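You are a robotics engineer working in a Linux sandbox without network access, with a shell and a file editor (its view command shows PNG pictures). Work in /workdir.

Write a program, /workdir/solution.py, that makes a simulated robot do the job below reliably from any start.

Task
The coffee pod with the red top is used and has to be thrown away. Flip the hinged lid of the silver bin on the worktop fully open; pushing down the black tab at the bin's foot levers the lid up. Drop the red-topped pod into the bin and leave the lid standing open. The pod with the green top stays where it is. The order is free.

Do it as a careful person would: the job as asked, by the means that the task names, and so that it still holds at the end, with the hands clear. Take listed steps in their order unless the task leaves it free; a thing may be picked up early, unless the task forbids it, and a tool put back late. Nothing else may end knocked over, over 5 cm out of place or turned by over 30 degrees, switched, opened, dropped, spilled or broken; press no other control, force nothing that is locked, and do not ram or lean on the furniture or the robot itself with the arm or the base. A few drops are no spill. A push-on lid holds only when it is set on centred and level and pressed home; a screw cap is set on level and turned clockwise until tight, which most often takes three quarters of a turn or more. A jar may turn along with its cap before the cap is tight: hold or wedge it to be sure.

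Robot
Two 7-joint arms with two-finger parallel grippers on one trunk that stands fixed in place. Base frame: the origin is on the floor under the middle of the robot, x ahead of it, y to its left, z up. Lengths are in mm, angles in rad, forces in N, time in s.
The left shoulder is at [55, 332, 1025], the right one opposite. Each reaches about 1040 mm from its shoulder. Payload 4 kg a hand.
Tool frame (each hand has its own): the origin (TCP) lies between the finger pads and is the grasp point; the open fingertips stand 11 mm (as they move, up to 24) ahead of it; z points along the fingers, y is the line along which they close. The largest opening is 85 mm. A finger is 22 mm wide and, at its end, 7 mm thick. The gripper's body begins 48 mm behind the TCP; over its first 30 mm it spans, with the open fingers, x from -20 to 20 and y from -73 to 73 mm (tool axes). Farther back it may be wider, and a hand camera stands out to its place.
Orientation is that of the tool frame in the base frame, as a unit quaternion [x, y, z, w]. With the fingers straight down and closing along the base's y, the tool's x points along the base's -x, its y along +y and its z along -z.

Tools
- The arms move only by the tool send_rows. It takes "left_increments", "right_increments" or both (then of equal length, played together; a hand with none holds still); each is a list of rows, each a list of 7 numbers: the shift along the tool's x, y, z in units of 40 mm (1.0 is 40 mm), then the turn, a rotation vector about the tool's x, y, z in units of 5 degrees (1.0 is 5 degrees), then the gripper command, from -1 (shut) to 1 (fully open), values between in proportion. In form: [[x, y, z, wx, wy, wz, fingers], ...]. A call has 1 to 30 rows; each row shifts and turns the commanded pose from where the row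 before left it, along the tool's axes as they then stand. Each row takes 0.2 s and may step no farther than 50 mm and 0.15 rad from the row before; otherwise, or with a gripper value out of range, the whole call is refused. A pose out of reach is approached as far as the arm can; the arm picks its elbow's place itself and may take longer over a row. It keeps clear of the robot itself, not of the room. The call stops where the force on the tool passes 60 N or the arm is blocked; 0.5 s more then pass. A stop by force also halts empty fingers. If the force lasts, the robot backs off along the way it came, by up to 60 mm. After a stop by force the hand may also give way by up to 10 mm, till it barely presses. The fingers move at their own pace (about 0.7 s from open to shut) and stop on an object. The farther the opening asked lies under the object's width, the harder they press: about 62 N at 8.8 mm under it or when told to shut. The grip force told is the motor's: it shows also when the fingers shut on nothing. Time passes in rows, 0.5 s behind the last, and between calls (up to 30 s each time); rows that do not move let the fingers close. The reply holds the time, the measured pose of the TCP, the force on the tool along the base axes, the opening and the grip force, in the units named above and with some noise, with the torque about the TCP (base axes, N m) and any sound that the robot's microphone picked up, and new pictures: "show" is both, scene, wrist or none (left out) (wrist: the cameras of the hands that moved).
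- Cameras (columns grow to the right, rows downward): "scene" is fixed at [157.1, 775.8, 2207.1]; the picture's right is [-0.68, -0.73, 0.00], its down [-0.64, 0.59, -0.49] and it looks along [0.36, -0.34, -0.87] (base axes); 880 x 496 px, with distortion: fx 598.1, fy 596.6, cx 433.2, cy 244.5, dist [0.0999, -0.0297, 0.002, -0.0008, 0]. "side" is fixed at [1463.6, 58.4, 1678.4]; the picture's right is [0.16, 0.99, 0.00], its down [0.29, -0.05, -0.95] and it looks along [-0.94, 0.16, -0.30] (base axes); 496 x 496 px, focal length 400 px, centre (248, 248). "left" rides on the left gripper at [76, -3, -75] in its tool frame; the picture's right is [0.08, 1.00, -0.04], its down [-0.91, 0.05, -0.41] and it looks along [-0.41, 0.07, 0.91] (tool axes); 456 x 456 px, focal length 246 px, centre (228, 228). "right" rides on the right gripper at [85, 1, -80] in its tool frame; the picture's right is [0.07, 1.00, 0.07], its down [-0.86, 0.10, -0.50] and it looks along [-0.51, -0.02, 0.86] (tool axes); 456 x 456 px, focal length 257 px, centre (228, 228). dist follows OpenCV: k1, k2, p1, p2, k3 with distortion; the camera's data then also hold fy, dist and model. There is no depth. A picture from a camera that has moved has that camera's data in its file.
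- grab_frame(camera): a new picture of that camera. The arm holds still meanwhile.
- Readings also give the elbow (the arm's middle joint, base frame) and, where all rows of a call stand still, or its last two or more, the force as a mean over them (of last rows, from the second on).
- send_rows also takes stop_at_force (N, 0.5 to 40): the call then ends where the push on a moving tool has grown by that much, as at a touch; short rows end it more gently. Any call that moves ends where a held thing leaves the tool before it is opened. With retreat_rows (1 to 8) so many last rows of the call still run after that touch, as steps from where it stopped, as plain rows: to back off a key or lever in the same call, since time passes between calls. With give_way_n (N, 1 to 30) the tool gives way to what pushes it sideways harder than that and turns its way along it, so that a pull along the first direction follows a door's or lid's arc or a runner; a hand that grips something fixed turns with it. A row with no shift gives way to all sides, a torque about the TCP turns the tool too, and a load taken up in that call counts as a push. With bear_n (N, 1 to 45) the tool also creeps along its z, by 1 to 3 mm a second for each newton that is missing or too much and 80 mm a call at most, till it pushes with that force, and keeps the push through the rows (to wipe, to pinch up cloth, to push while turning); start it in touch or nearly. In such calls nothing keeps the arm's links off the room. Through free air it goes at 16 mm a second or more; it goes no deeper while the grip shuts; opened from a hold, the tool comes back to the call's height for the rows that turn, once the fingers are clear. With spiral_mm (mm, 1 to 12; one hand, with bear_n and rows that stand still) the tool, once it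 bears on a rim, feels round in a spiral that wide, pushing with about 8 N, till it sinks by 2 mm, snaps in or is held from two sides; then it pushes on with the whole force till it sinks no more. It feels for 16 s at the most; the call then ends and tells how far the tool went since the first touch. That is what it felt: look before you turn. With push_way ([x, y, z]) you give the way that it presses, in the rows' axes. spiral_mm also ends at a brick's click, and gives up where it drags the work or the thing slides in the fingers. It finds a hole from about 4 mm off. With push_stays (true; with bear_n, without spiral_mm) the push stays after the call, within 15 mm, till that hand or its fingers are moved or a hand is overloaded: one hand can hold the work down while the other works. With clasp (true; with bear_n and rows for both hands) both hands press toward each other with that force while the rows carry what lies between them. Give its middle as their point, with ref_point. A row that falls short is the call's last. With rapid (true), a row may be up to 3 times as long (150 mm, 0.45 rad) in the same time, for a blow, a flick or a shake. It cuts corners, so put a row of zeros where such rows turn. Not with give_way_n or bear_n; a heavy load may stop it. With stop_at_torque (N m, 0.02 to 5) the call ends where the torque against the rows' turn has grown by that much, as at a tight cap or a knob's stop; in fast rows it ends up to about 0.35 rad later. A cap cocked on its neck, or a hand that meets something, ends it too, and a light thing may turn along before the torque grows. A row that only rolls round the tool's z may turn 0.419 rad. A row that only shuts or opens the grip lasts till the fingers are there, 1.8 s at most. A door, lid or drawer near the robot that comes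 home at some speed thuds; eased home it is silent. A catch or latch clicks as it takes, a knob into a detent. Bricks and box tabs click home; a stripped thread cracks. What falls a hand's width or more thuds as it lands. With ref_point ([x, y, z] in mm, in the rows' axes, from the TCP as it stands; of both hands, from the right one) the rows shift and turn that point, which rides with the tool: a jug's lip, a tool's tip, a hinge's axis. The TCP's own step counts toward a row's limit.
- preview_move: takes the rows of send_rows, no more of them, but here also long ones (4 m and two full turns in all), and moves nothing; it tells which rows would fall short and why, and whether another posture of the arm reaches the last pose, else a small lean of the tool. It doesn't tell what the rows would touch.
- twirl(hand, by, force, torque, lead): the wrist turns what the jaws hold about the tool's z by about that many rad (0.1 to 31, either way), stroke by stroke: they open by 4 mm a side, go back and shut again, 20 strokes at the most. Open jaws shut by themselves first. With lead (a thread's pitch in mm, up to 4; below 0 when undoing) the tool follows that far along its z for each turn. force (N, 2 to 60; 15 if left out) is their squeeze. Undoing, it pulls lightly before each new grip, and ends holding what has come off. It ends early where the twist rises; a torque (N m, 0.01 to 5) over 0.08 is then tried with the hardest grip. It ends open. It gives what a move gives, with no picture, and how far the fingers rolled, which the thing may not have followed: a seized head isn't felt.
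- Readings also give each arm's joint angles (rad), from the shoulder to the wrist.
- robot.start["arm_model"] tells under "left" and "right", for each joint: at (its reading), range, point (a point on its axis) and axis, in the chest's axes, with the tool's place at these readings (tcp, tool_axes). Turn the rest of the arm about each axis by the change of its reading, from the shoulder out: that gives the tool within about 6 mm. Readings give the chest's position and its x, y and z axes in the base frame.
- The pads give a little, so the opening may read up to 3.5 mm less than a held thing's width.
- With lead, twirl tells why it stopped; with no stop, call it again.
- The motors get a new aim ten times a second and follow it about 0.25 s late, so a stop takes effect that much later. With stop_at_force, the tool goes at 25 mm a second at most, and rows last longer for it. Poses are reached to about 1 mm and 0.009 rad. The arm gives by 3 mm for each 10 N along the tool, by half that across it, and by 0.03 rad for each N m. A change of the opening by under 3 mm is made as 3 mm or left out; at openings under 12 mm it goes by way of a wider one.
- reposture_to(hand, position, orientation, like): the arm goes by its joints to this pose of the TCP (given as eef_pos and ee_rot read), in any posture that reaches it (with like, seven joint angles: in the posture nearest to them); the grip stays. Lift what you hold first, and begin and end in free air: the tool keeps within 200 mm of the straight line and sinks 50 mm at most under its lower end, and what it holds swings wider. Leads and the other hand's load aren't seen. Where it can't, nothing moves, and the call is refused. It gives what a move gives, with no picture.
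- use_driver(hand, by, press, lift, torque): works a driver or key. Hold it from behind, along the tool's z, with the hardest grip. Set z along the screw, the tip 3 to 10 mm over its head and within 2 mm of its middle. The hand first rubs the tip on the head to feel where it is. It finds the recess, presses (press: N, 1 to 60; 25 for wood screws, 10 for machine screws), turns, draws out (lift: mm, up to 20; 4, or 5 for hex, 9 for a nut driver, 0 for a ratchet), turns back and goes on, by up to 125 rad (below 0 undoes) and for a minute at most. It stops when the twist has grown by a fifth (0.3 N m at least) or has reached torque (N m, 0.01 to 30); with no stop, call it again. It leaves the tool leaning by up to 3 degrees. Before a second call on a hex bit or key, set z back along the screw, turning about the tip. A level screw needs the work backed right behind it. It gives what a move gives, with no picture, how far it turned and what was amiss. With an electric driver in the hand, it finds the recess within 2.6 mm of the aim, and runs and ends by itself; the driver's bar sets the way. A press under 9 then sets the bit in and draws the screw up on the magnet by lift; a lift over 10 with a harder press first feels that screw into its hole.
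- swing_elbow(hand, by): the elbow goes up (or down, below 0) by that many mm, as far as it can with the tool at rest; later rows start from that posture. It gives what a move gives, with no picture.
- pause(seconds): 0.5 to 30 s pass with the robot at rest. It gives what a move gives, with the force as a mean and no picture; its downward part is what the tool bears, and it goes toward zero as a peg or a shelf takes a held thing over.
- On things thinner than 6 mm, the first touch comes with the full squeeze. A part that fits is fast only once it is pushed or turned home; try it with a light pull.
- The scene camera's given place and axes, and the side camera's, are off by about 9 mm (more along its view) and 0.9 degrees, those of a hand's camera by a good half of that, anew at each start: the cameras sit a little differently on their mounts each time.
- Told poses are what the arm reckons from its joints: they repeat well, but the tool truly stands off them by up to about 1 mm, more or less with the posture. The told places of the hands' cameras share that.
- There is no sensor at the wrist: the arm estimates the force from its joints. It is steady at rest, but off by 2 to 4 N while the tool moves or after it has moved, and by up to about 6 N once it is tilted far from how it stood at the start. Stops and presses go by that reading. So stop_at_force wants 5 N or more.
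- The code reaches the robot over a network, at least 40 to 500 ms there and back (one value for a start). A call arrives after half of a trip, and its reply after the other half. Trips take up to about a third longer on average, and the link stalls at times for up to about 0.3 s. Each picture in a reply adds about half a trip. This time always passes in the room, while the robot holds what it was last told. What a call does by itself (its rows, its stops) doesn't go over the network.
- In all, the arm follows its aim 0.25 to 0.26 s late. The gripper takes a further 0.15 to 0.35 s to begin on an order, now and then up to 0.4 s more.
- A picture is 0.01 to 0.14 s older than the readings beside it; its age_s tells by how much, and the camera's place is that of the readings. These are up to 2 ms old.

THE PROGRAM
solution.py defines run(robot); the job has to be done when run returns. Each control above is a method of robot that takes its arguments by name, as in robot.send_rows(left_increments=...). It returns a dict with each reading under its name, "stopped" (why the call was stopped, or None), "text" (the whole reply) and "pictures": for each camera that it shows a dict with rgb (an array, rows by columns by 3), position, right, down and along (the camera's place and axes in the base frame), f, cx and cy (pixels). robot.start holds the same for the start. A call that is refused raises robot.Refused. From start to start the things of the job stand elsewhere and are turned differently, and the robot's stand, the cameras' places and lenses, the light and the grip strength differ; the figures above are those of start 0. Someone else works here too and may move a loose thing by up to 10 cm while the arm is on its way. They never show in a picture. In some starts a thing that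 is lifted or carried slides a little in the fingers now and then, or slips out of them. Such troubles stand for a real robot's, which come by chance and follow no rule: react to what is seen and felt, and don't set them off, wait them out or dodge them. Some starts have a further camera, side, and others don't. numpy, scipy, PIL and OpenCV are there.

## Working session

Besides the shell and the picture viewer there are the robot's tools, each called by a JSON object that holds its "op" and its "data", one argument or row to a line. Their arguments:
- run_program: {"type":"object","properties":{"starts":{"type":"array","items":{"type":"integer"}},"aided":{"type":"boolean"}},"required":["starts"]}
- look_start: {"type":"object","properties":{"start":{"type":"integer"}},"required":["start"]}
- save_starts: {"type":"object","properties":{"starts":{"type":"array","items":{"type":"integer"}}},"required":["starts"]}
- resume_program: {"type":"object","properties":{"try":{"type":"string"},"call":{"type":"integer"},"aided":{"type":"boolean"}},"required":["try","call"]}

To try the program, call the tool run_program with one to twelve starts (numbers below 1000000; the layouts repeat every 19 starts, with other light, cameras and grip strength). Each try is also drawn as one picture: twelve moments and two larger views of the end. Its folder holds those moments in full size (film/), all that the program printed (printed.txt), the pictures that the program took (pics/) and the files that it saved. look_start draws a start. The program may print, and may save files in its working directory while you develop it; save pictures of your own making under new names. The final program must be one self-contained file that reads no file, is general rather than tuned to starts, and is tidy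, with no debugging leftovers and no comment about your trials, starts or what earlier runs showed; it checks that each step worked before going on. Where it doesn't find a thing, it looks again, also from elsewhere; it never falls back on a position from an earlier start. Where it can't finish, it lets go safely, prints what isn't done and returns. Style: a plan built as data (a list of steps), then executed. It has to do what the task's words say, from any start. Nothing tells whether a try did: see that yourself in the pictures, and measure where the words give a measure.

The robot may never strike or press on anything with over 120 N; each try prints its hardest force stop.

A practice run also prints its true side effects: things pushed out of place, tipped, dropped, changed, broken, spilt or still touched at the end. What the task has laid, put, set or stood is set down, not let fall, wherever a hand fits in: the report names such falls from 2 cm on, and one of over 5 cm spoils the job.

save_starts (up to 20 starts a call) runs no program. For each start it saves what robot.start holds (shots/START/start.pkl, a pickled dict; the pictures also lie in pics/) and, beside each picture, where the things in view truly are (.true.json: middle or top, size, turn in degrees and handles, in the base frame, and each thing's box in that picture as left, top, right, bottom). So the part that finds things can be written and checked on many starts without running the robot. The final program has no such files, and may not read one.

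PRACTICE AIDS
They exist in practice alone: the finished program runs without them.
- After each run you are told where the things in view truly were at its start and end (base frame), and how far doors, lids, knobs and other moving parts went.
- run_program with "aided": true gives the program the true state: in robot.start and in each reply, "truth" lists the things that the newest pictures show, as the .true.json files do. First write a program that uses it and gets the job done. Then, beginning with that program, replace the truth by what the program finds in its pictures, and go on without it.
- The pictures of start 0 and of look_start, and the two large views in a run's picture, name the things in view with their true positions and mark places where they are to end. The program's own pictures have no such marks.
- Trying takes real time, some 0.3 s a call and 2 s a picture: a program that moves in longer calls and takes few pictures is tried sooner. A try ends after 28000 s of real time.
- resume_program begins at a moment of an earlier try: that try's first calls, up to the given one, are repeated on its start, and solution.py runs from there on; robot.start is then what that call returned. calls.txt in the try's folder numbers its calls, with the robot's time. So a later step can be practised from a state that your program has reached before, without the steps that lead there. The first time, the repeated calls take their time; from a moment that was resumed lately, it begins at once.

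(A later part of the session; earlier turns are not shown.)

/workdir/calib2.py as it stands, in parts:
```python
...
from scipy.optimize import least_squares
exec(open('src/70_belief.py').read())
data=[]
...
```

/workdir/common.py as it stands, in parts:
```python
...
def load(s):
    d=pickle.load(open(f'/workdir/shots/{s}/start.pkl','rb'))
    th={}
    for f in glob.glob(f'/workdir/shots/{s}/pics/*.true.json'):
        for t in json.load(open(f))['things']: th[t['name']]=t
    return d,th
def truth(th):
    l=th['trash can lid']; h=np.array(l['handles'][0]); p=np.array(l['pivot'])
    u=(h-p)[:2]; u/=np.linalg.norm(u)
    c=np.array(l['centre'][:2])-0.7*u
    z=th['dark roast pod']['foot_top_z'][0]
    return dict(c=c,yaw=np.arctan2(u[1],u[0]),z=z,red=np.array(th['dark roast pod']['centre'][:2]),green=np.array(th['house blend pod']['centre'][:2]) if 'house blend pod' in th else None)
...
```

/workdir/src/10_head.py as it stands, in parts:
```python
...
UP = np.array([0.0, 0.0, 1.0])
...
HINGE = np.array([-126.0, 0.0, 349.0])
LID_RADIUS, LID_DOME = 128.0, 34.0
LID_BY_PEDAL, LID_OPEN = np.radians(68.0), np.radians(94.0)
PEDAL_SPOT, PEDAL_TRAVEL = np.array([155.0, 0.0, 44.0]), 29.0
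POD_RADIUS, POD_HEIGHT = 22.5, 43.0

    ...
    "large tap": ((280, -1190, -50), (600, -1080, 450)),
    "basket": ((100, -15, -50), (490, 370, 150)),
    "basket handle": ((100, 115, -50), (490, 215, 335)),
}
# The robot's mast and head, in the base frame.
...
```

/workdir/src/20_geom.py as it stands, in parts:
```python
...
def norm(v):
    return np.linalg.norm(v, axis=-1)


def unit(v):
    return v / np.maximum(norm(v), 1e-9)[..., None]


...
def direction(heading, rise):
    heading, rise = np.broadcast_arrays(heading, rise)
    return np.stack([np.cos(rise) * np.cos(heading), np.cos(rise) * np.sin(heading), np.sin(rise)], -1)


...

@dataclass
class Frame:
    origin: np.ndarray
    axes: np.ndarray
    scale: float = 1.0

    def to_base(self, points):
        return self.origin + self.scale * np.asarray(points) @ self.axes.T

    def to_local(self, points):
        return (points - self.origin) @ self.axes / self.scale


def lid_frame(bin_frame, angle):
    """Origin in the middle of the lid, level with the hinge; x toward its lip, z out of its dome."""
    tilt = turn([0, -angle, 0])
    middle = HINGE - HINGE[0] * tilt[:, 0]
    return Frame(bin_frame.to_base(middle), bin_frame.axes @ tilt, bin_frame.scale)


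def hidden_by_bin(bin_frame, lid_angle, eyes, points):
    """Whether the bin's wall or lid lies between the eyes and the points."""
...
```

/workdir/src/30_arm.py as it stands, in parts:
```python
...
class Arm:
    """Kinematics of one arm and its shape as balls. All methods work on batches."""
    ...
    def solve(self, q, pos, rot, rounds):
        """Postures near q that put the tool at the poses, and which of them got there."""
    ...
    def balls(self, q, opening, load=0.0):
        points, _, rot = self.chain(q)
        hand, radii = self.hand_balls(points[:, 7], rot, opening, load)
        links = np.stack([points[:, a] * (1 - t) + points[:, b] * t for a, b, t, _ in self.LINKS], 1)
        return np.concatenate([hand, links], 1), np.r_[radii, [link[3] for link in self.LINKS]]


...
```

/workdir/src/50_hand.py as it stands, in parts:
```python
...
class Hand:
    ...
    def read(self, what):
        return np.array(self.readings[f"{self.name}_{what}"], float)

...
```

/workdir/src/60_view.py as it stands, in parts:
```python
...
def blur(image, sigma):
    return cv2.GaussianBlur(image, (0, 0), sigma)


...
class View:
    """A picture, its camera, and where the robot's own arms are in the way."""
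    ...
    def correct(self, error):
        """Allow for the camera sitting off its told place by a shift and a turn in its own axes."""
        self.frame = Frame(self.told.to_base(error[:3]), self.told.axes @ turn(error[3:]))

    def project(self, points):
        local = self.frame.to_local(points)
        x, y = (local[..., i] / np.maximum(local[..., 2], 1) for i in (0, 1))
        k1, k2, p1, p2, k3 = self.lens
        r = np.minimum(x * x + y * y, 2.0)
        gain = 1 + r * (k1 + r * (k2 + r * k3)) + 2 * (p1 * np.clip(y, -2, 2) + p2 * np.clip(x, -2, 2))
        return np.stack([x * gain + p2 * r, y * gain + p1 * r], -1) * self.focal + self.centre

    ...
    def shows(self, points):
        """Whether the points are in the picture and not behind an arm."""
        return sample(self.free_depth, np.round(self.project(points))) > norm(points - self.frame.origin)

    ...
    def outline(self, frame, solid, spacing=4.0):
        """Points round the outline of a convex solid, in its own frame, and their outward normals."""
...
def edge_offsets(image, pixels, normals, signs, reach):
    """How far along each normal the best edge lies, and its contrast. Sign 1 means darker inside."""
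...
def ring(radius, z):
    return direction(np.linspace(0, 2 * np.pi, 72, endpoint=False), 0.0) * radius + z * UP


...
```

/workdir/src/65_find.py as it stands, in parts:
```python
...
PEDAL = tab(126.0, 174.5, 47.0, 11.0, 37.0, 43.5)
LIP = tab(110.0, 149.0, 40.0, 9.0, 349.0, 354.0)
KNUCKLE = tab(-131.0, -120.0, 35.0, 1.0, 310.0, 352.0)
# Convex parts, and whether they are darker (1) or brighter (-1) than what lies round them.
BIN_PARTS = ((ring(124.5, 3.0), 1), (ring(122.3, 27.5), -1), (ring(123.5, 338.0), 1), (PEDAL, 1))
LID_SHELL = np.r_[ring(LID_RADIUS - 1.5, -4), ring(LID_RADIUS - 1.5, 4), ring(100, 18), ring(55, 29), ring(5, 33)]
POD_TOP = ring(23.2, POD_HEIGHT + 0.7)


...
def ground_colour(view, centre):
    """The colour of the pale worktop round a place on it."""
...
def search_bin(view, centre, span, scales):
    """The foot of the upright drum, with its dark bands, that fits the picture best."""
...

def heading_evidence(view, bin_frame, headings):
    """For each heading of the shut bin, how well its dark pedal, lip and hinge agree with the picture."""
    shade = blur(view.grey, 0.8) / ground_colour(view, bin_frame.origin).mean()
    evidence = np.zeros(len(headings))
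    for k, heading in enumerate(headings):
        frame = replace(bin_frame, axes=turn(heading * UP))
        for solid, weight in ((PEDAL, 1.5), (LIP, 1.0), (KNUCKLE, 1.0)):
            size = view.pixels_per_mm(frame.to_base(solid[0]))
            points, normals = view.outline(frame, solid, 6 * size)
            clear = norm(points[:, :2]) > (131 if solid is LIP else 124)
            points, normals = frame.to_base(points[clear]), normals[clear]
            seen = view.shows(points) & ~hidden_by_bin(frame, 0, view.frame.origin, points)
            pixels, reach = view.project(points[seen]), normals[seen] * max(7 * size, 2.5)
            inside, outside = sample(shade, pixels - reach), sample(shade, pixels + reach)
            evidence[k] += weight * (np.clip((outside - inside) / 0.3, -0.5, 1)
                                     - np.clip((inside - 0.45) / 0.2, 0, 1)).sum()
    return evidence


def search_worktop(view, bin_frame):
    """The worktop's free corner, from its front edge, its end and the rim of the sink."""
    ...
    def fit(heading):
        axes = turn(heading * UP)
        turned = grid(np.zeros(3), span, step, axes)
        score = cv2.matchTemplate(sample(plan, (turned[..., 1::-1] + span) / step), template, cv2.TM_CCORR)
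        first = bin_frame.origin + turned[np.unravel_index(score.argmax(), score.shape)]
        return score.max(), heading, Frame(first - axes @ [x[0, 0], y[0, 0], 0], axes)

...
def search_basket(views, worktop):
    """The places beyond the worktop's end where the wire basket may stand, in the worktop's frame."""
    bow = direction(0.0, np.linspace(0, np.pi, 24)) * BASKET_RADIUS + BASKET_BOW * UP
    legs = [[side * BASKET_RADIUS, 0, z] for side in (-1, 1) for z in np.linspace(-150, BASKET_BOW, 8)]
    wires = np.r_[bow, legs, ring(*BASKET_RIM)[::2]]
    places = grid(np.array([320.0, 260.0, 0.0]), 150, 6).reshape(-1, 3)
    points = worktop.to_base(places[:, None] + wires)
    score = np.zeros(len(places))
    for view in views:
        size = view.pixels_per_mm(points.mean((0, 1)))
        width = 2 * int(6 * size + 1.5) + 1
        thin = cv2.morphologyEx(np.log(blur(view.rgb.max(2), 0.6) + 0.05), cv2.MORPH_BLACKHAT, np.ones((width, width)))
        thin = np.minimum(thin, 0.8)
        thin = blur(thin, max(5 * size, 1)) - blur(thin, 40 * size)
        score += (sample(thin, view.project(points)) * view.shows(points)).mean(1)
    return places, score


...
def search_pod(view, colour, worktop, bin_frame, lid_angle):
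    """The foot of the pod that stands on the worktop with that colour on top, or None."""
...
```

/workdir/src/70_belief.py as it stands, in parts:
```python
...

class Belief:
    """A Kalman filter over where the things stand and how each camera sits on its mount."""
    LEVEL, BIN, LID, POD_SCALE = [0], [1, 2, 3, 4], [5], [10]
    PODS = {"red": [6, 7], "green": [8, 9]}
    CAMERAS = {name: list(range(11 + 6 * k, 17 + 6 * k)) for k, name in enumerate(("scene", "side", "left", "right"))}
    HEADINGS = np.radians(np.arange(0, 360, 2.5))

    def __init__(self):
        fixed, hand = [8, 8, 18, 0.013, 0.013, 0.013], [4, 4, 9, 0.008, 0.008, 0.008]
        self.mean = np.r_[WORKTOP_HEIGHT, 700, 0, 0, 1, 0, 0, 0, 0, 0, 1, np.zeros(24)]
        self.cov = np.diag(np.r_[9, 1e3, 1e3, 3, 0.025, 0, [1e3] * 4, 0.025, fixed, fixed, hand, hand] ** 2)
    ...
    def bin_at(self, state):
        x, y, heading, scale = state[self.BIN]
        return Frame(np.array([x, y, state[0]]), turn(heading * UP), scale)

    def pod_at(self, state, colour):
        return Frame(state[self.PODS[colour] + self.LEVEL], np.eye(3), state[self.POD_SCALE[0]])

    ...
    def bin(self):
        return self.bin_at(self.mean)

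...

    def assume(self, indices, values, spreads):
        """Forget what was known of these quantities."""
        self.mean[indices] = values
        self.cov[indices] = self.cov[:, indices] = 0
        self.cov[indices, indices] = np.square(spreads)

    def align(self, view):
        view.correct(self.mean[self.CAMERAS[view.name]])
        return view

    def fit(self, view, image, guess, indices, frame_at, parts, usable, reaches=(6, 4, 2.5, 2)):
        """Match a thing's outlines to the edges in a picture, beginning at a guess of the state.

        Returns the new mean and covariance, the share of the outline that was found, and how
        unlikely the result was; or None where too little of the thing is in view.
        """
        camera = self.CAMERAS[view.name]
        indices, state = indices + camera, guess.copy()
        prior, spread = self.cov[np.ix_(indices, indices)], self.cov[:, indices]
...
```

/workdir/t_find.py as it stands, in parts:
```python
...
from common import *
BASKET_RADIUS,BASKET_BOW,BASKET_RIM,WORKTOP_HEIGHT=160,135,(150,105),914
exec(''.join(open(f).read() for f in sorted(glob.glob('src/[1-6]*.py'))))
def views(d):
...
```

View /workdir/runs/008_start17/film.png

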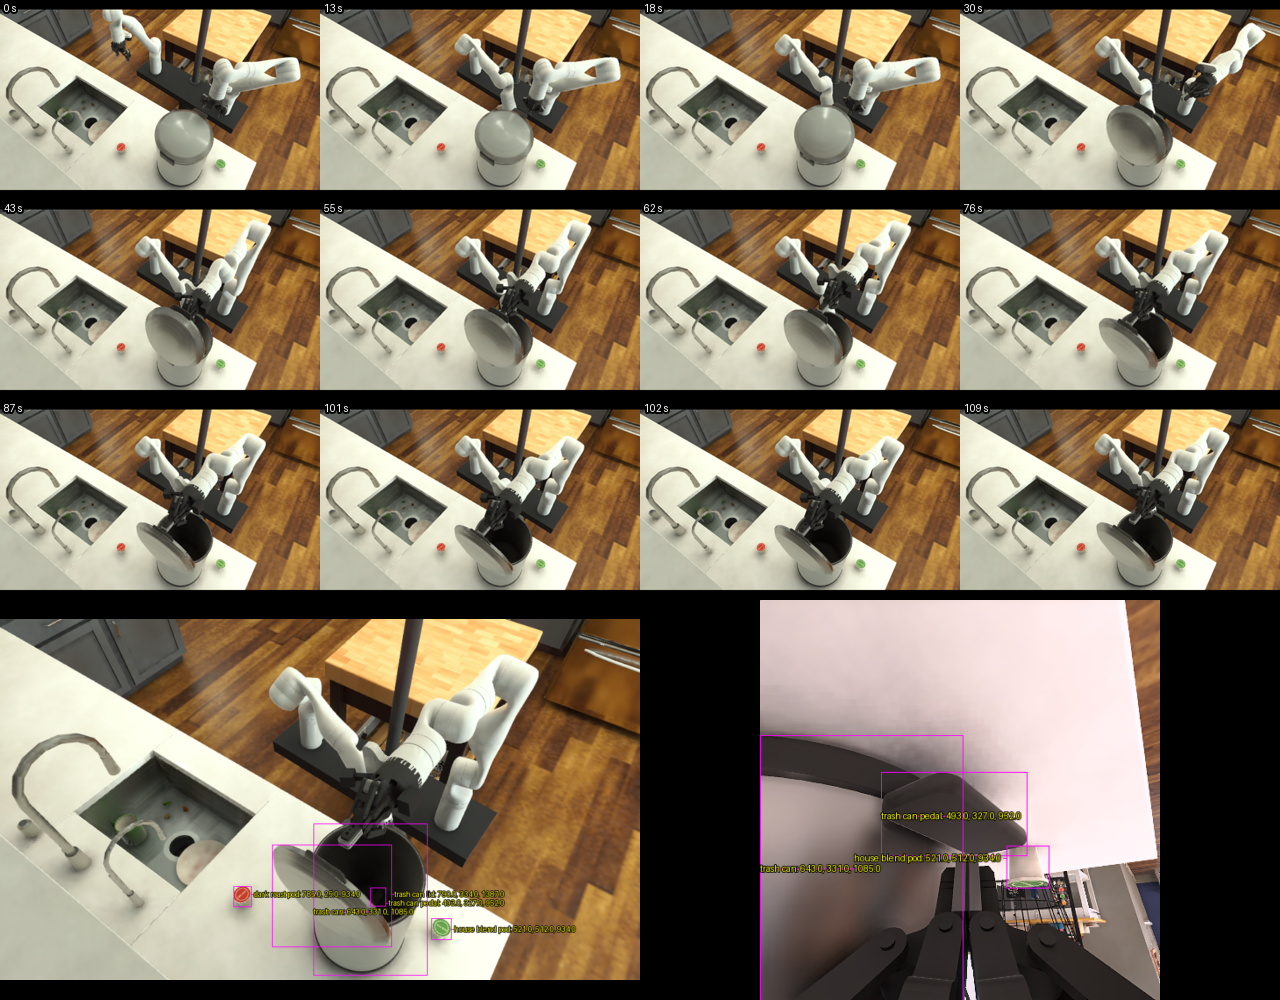

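```bash
cd /workdir && python - <<'EOF'
import re
def sub(f,a,b):
    s=open(f).read(); assert a in s,(f,a); open(f,'w').write(s.replace(a,b))
sub('src/10_head.py','LID_RADIUS, LID_DOME = 128.0, 34.0','LID_RADIUS, LID_DOME = 125.0, 32.0')
sub('src/10_head.py','''    "basket": ((100, -15, -50), (490, 370, 150)),
    "basket handle": ((100, 115, -50), (490, 215, 335)),
}''','''}
# The wire basket beyond the worktop's end: its bow's radius and middle height, its rim's radius and height.
BASKET_BOW, BASKET_RIM = (154.0, 141.0), (138.0, 111.0)''')
sub('src/10_head.py','POD_RADIUS, POD_HEIGHT = 22.5, 43.0','POD_RADIUS, POD_HEIGHT = 23.2, 43.5\nWORKTOP_HEIGHT = 914.0      # a standard worktop; the true height is measured')
sub('src/65_find.py','''LIP = tab(110.0, 149.0, 40.0, 9.0, 349.0, 354.0)
KNUCKLE = tab(-131.0, -120.0, 35.0, 1.0, 310.0, 352.0)
# Convex parts, and whether they are darker (1) or brighter (-1) than what lies round them.
BIN_PARTS = ((ring(124.5, 3.0), 1), (ring(122.3, 27.5), -1), (ring(123.5, 338.0), 1), (PEDAL, 1))
LID_SHELL = np.r_[ring(LID_RADIUS - 1.5, -4), ring(LID_RADIUS - 1.5, 4), ring(100, 18), ring(55, 29), ring(5, 33)]
POD_TOP = ring(23.2, POD_HEIGHT + 0.7)
''','''LIP = tab(110.0, 144.0, 35.3, 8.6, 350.0, 356.6)
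KNUCKLE = tab(-124.3, -119.4, 34.8, 1.0, 312.0, 359.0)
# Edges of the bin's black bands, and whether it is darker (1) or brighter (-1) above them.
BANDS = ((ring(124.5, 3.0), 1), (ring(122.3, 27.5), -1), (ring(123.5, 338.0), 1))
LID_SHELL = np.r_[ring(124.5, 346), ring(125, 358), ring(108, 372), ring(65, 378.8), ring(10, 380)]
POD_TOP = ring(POD_RADIUS, POD_HEIGHT)
''')
sub('src/65_find.py','''    bow = direction(0.0, np.linspace(0, np.pi, 24)) * BASKET_RADIUS + BASKET_BOW * UP
    legs = [[side * BASKET_RADIUS, 0, z] for side in (-1, 1) for z in np.linspace(-150, BASKET_BOW, 8)]''','''    radius, middle = BASKET_BOW
    bow = direction(0.0, np.linspace(0, np.pi, 24)) * radius + middle * UP
    legs = [[side * radius, 0, z] for side in (-1, 1) for z in np.linspace(-150, middle, 8)]''')
sub('src/65_find.py','(131 if solid is LIP else 124)','(128 if solid is LIP else 123)')
sub('t_find.py','BASKET_RADIUS,BASKET_BOW,BASKET_RIM,WORKTOP_HEIGHT=160,135,(150,105),914\n','')
s=open('src/70_belief.py').read()
s=s[:s.index('    def fit(self')]
s=s.replace('class Belief:','''@dataclass
class Model:
    """How a thing shows in a picture."""
    image: np.ndarray
    indices: list       # the quantities that its place depends on
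    frame_at: object    # state -> its frame
    parts: tuple        # convex solids, each with the sign of its contrast
    usable: object      # state, solid, points on its outline -> which of them can be seen


@dataclass
class Match:
    """A model fitted to a picture."""
    mean: np.ndarray
    cov: np.ndarray
    share: float = 0.0      # of the outline in view, what lies on an edge
    count: int = 0          # how many points of it do
    surprise: float = 0.0   # squared distance from the belief, in standard deviations


class Belief:''')
s+='''    def fit(self, view, model, guess, reaches=(6, 4, 2.5, 2)):
        """Match a thing's outlines to the edges in a picture, beginning at a guess of the state."""
        camera = self.CAMERAS[view.name]
        indices, state = model.indices + camera, guess.copy()
        prior, spread = self.cov[np.ix_(indices, indices)], self.cov[:, indices]

        def pixels_at(trial, points):
            view.correct(trial[camera])
            return view.project(model.frame_at(trial).to_base(points))

        for reach in reaches:
            view.correct(state[camera])
            outlines = [view.outline(model.frame_at(state), solid, 3.0) for solid, _ in model.parts]
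            keep = [model.usable(state, solid, points) for (solid, _), (points, _) in zip(model.parts, outlines)]
            points, normals = (np.concatenate([o[i][k] for o, k in zip(outlines, keep)]) for i in (0, 1))
            signs = np.repeat([sign for _, sign in model.parts], [k.sum() for k in keep])
            if len(points) < 8:
                self.align(view)
                return Match(guess, self.cov)
            pixels = pixels_at(state, points)
            offsets, contrast = edge_offsets(model.image, pixels, normals, signs, reach)
            jac = np.stack([((pixels_at(state + 1e-4 * np.eye(len(state))[i], points) - pixels) * normals).sum(1)
                            for i in indices], 1) / 1e-4
            wanted = offsets + jac @ (state - self.mean)[indices]
            trust = np.clip(contrast / 0.1 - 0.2, 0, 1) / (0.25 * (1 + len(points) / 25))
            residual = offsets / reach
            for _ in range(4):
                weighted = jac.T * (trust / (1 + (residual / 0.8) ** 2))
                gain = np.linalg.solve(np.eye(len(indices)) + weighted @ jac @ prior, weighted)
                residual = wanted - jac @ prior @ gain @ wanted
            state = self.mean + spread @ gain @ wanted
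        self.align(view)
        cov = self.cov - spread @ gain @ jac @ spread.T
        hits = (np.abs(residual) < 1.2) & (contrast > 0.035)
        return Match(state, (cov + cov.T) / 2, hits.mean(), hits.sum(), (gain @ wanted) @ prior @ (gain @ wanted))

    def accept(self, view, match):
        self.mean, self.cov = match.mean, match.cov
        self.align(view)

    def locate(self, view, model, guess, place, least):
        """Fit a thing where it is believed to be, else at the guess. Returns the match, or None."""
        def good(match):
            return match.share > 0.55 and match.count >= least and match.surprise < 35

        stayed = max((self.fit(view, model, start) for start in (self.mean, guess)), key=lambda m: good(m) * m.share)
        if good(stayed):
            return stayed
        before = Match(self.mean.copy(), self.cov.copy())
        self.assume(place, guess[place], [60, 60])
        moved = self.fit(view, model, guess)
        if good(moved) and moved.share > 0.7:
            return moved
        self.accept(view, before)
        return None

    def see_bin(self, view):
        """Take the bin in a picture into account. Returns whether it was seen."""
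        def usable(state, solid, points):
            frame = self.bin_at(state)
            spots, eye = frame.to_base(points * [1.015, 1.015, 1]), frame.to_local(view.frame.origin)
            keep = view.shows(spots) & ~hidden_by_bin(frame, self.lid, view.frame.origin, spots)
            if solid is PEDAL or solid is LIP:
                return keep & (norm(points[:, :2]) > 132)
            if solid is KNUCKLE:
                return keep & (np.abs(points[:, 1]) > 33)
            facing = (unit(eye - points)[:, :2] * unit(points[:, :2])).sum(1)
            return keep & (facing > 0.12) & (eye[2] > solid[0, 2] + 30)

        self.align(view)
        known, guess, before = "bin" in self.found, self.mean.copy(), self.bin
        foot, scale = search_bin(view, before.origin, 140 if known else 1000, [before.scale] if known else [0.96, 1, 1.04])
        guess[self.BIN] = foot[0], foot[1], guess[self.HEADING[0]], scale
        model = Model(blur(np.sqrt(view.grey), 0.7), self.LEVEL + self.BIN, self.bin_at, BANDS, usable)
        match = self.locate(view, model, guess, self.BIN[:2], 40)
        self.dbg = [match and (round(match.share, 2), match.count, round(match.surprise))]
        if not match:
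            return False
        if self.doubt(self.BIN[:2]) > 50:
            self.heading_votes[:] = 0
            self.assume(self.HEADING, guess[self.HEADING], [3])
        view.correct(match.mean[self.CAMERAS[view.name]])
        evidence = heading_evidence(view, self.bin_at(match.mean), self.lid, self.HEADINGS)
        self.heading_votes += evidence
        best = self.heading_votes.argmax()
        rival = self.heading_votes[np.cos(self.HEADINGS - self.HEADINGS[best]) < 0.9].max()
        self.dbg.append((np.degrees(self.HEADINGS[evidence.argmax()]), evidence.max().round(), evidence[best].round(), self.heading_votes[best].round(), rival.round()))
        if self.heading_votes[best] > max(rival, 0) + 6:
            if self.doubt(self.HEADING) > 1 or np.cos(self.HEADINGS[best] - guess[self.HEADING[0]]) < 0.98:
                self.assume(self.HEADING, self.HEADINGS[[best]], [0.08])
                match.mean[self.HEADING] = self.HEADINGS[best]
            tabs = ((PEDAL, 1), (LIP, 1), (KNUCKLE, 1)) if self.lid == 0 else ((PEDAL, 1),)
            match = self.fit(view, replace(model, parts=BANDS + tabs), match.mean, (4, 3, 2))
        self.accept(view, match)
        self.found.add("bin")
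        return True

    def see_pod(self, view, colour):
        """Take the pod with that colour on top into account. Returns whether it was seen."""
        def usable(state, _, points):
            spots = self.pod_at(state, colour).to_base(points)
            return view.shows(spots) & ~hidden_by_bin(self.bin, self.lid, view.frame.origin, spots)

        foot = search_pod(self.align(view), colour, self.worktop, self.bin, self.lid)
        if foot is None:
            return False
        guess, place = self.mean.copy(), self.PODS[colour]
        guess[place] = foot[:2]
        red, green, blue = np.moveaxis(blur(view.rgb, 0.7) / ground_colour(view, foot), 2, 0)
        image = (green + blue) / 2 - red if colour == "red" else 2 * (red + blue) - 4 * green
        model = Model(image, self.LEVEL + self.POD_SCALE + place, lambda state: self.pod_at(state, colour),
                      ((POD_TOP, 1),), usable)
        match = self.locate(view, model, guess, place, 6)
        self.dbg = [match and (round(match.share, 2), match.count, round(match.surprise))]
        if match:
            self.accept(view, match)
            self.found.add(colour)
        return bool(match)


'''
s=s.replace('LEVEL, BIN, LID, POD_SCALE = [0], [1, 2, 3, 4], [5], [10]','LEVEL, BIN, HEADING, LID, POD_SCALE = [0], [1, 2, 3, 4], [3], [5], [10]')
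s=s.replace('''    def assume(self''','''    def doubt(self, indices):
        return np.sqrt(self.cov[indices, indices].sum())

    def assume(self''')
open('src/70_belief.py','w').write(s)
sub('src/65_find.py','def heading_evidence(view, bin_frame, headings):\n    """For each heading of the shut bin,','def heading_evidence(view, bin_frame, lid_angle, headings):\n    """For each heading of the bin,')
sub('src/65_find.py','for solid, weight in ((PEDAL, 1.5), (LIP, 1.0), (KNUCKLE, 1.0)):','for solid, weight in ((PEDAL, 1.5), (LIP, lid_angle == 0), (KNUCKLE, lid_angle == 0)):')
sub('src/65_find.py','~hidden_by_bin(frame, 0, view.frame.origin, points)\n            pixels','~hidden_by_bin(frame, lid_angle, view.frame.origin, points)\n            pixels')
EOF
cat > t_bel.py <<'EOF'
import sys,time
from common import *
exec(''.join(open(f).read() for f in sorted(glob.glob('src/[1-7]*.py'))))
np.set_printoptions(suppress=True,linewidth=200,legacy='1.25')
def mkview(start,rd,n,p):
    arms={a:Arm(a,start) for a in('left','right')}
    b=[arms[a].balls(np.array(rd[a+'_joint angles'])[None],min(85,rd[a+'_width'])) for a in arms]
    return View(n,p,(np.concatenate([x[0][0] for x in b]),np.concatenate([x[1] for x in b])))
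def err(b,t): return 'bin',(b.bin.origin-np.r_[t['c'],t['z']]).round(1),round((np.degrees(b.mean[3]-t['yaw'])+180)%360-180,1),b.mean[4].round(3),'sd',b.doubt([1,2]).round(1),b.doubt([0]).round(1),np.degrees(b.doubt([3])).round(1),'red',(b.mean[6:8]-t['red']).round(1)
if __name__=='__main__':
  cams=sys.argv[1].split(',')
  for s in map(int,sys.argv[2:]):
    d,th=load(s); t=truth(th); b=Belief(); t0=time.time(); o=[]
    for n in cams:
        v=mkview(d,d,n,d['pictures'][n]); b.see_bin(v); o+=[n,b.dbg]
        if b.worktop is None: b.worktop=search_worktop(v,b.bin)
        o.append(''.join(c[0] if b.see_pod(v,c) else '-' for c in('red','green')))
    print(s,*err(b,t),round(time.time()-t0),'s',round(np.degrees(t['yaw'])%360),*o,flush=True)
EOF
export OMP_NUM_THREADS=1; (python t_bel.py scene $(seq 0 19) > /tmp/a 2>&1 & python t_bel.py scene $(seq 20 39) > /tmp/b 2>&1; wait); cat /tmp/a /tmp/b
```

```text
0 bin [-2.6  6.9  3.6] 0.2 0.995 sd 14.2 8.6 0.8 red [-2.1  8.6] 5 s 87 scene [(0.92, 106, 1), (87.5, 87.0, 87.0, 87.0, 1.0)] rg
1 bin [-10.5  13.8   6.1] 0.0 0.987 sd 14.7 8.5 0.8 red [-12.9  13.8] 4 s 182 scene [(0.93, 115, 4), (180.0, 32.0, 32.0, 32.0, -11.0)] rg
2 bin [-3.5  2.2  4.3] -1.0 0.984 sd 14.2 8.6 0.8 red [-8.4  4. ] 4 s 288 scene [(0.91, 100, 2), (285.0, 27.0, 27.0, 27.0, -6.0)] r-
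3 bin [13.9 -2.2 -3.2] 1.0 1.006 sd 17.4 8.4 0.9 red [19.  -2.8] 5 s 78 scene [(0.8, 90, 1), (77.5, 60.0, 60.0, 60.0, -2.0)] rg
4 bin [  6.4 -11.7  -6.6] 0.5 0.999 sd 20.2 8.3 0.9 red [ 8.9 -8.5] 4 s 108 scene [(0.81, 104, 1), (107.5, 60.0, 60.0, 60.0, 15.0)] rg
5 bin [-6.8 11.4  5.6] 0.3 0.996 sd 18.1 8.5 0.9 red [-6.8 12.8] 5 s 83 scene [(0.9, 101, 1), (85.0, 37.0, 37.0, 37.0, 3.0)] rg
6 bin [12.9  9.2 -0.4] -0.6 1.007 sd 17.2 8.4 0.9 red [11.  11.4] 5 s 216 scene [(0.86, 108, 1), (215.0, 20.0, 20.0, 20.0, 5.0)] r-
7 bin [-2.7  0.3  9.8] 0.7 0.995 sd 15.0 8.6 0.8 red [1.2 5.3] 4 s 35 scene [(0.76, 93, 1), (35.0, 41.0, 41.0, 41.0, 6.0)] rg
8 bin [0.7 4.9 1.9] -0.1 0.998 sd 17.4 8.4 0.9 red [-2.1  8.2] 4 s 169 scene [(0.75, 45, 2), (167.5, 18.0, 18.0, 18.0, 8.0)] rg
9 bin [0.4 4.4 9. ] 0.2 0.995 sd 16.7 8.6 0.9 red [1.1 7.1] 3 s 134 scene [(0.93, 134, 1), (135.0, 41.0, 41.0, 41.0, -12.0)] rg
10 bin [ 4.2 -2.3  5. ] -0.3 0.989 sd 15.5 8.6 0.9 red [ 3.5 -1.9] 5 s 307 scene [(0.82, 73, 1), (307.5, 93.0, 93.0, 93.0, -2.0)] r-
11 bin [ 2.3 -5.3 -0.8] 0.4 0.989 sd 15.4 8.5 0.8 red [ 4.3 -6. ] 6 s 64 scene [(0.87, 107, 1), (65.0, 35.0, 35.0, 35.0, -20.0)] rg
12 bin [-13.3   0.6  -8.3] -0.7 1.003 sd 13.8 8.6 0.8 red [-15.7  -2.2] 4 s 156 scene [(0.89, 82, 1), (155.0, 56.0, 56.0, 56.0, -15.0)] rg
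13 bin [ -1.7 -10.7   6.9] -0.0 0.986 sd 17.6 8.5 0.9 red [-3.  -7.1] 4 s 191 scene [(0.89, 108, 2), (192.5, 47.0, 47.0, 47.0, -2.0)] r-
14 bin [-18.4   7.5  -3.4] -1.0 0.991 sd 19.2 8.5 0.8 red [-20.   14.7] 4 s 110 scene [(0.75, 95, 0), (107.5, 77.0, 77.0, 77.0, 3.0)] r-
15 bin [0.8 2.3 6.3] 0.2 0.983 sd 16.5 8.5 0.9 red [-2.5  5.2] 4 s 216 scene [(0.88, 130, 1), (217.5, 26.0, 26.0, 26.0, 6.0)] rg
16 bin [ 6.3 -5.9 -2.8] 120.4 0.996 sd 20.9 8.5 4.9 red [ 5.5 -7.2] 5 s 239 scene [(0.81, 109, 1), (237.49999999999997, 24.0, 24.0, 24.0, 21.0)] rg
17 bin [-5.1  1.7  2.6] -1.8 0.991 sd 14.9 8.5 0.9 red [-9.7  0.9] 4 s 181 scene [(0.77, 98, 0), (180.0, 15.0, 15.0, 15.0, 1.0)] rg
18 bin [12.  -3.7 -3.4] 0.1 1.003 sd 18.0 8.3 1.0 red [14.2 -4. ] 4 s 221 scene [(0.87, 113, 0), (220.0, 23.0, 23.0, 23.0, 2.0)] rg
19 bin [-5.9  4.   3.2] 0.1 0.993 sd 14.3 8.6 0.8 red [-5.9  6.6] 5 s 87 scene [(0.96, 117, 1), (87.5, 85.0, 85.0, 85.0, -17.0)] rg
20 bin [0.6 5.2 4.4] -0.5 0.981 sd 14.3 8.6 0.8 red [-6.   8.4] 5 s 182 scene [(0.9, 114, 2), (180.0, 65.0, 65.0, 65.0, -8.0)] rg
21 bin [ 8.2 10.4  6.4] 0.3 0.991 sd 17.6 8.4 0.9 red [ 8.7 13.4] 5 s 288 scene [(0.94, 120, 1), (290.0, 36.0, 36.0, 36.0, -2.0)] rg
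22 bin [-16.5  -8.3  -6.8] 0.9 0.992 sd 18.0 8.4 0.9 red [-13.9  -6.4] 5 s 78 scene [(0.74, 83, 1), (77.5, 60.0, 60.0, 60.0, 4.0)] rg
23 bin [ -6.6 -10.2  -6.1] -0.3 0.997 sd 16.3 8.5 0.8 red [ -8.9 -14.8] 4 s 108 scene [(0.72, 91, 1), (107.5, 79.0, 79.0, 79.0, 7.0)] rg
24 bin [9.3 0.7 4.3] 0.0 0.996 sd 14.5 8.6 0.9 red [7.3 1.2] 4 s 83 scene [(0.87, 77, 0), (85.0, 80.0, 80.0, 80.0, -4.0)] rg
25 bin [-2.6  4.6 -2. ] -0.2 0.99 sd 14.5 8.5 0.9 red [-4.9  8. ] 4 s 216 scene [(0.91, 128, 1), (215.0, 24.0, 24.0, 24.0, 7.0)] rg
26 bin [-0.4 -3.1  7.6] 1.0 0.984 sd 15.2 8.6 0.9 red [2.2 2.2] 5 s 35 scene [(0.89, 80, 1), (35.0, 62.0, 62.0, 62.0, 5.0)] r-
27 bin [8.4 0.7 0.9] 0.6 0.991 sd 14.4 8.5 0.8 red [13.1  6. ] 4 s 169 scene [(0.92, 67, 1), (167.5, 36.0, 36.0, 36.0, -3.0)] rg
28 bin [11.   3.2  8.4] 0.4 0.993 sd 17.7 8.5 0.9 red [12.6  6.5] 4 s 134 scene [(0.95, 140, 1), (135.0, 52.0, 52.0, 52.0, -7.0)] rg
29 bin [5.6 0.2 4.8] -0.4 0.988 sd 15.9 8.6 0.9 red [2.9 0.3] 5 s 307 scene [(0.73, 62, 1), (307.5, 88.0, 88.0, 88.0, 8.0)] r-
30 bin [7.8 3.4 0.8] -0.2 0.993 sd 14.7 8.6 0.8 red [10.9  3.1] 6 s 64 scene [(0.97, 100, 2), (62.50000000000001, 50.0, 50.0, 50.0, -20.0)] rg
31 bin [ 4.4 17.1 -6.1] -0.2 1.007 sd 14.2 8.6 0.8 red [ 4.6 17.3] 4 s 156 scene [(0.91, 103, 2), (155.0, 75.0, 75.0, 75.0, 3.0)] rg
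32 bin [-2.2 -3.1  7.5] 0.1 0.995 sd 18.6 8.5 0.9 red [-1.2 -2. ] 4 s 191 scene [(0.92, 108, 1), (192.5, 47.0, 47.0, 47.0, -12.0)] r-
33 bin [-8.   1.  -0.1] -0.2 0.992 sd 16.1 8.5 0.8 red [-7.7  5. ] 4 s 110 scene [(0.83, 107, 0), (110.0, 86.0, 86.0, 86.0, 20.0)] rg
34 bin [-5.3  5.   7. ] 0.2 0.984 sd 16.6 8.5 0.8 red [-8.9  8. ] 4 s 216 scene [(0.87, 126, 1), (217.5, 29.0, 29.0, 29.0, -2.0)] rg
35 bin [ 7.4 -1.2 -1.6] 122.0 1.002 sd 20.9 8.5 4.7 red [ 6.8 -3.9] 5 s 239 scene [(0.85, 127, 0), (239.99999999999997, 23.0, 23.0, 23.0, 21.0)] rg
36 bin [-4.1  4.5  0.2] -1.0 0.986 sd 17.6 8.3 0.9 red [-11.9   5.5] 5 s 181 scene [(0.87, 100, 2), (180.0, 34.0, 34.0, 34.0, -7.0)] rg
37 bin [-3.4 -4.8 -3.9] -0.3 1.007 sd 16.1 8.5 1.1 red [-5.9 -5.8] 4 s 221 scene [(0.84, 103, 1), (220.0, 14.0, 14.0, 14.0, -4.0)] rg
38 bin [ 9.1 -1.1  2.4] -0.2 0.995 sd 17.6 8.4 0.9 red [ 9.2 -0.1] 4 s 87 scene [(0.94, 120, 1), (85.0, 56.0, 56.0, 56.0, 4.0)] rg
39 bin [-5.4  0.   6.8] -0.1 0.99 sd 14.7 8.5 0.8 red [-8.5  0.1] 4 s 182 scene [(0.95, 123, 0), (182.5, 43.0, 43.0, 43.0, -9.0)] rg
```

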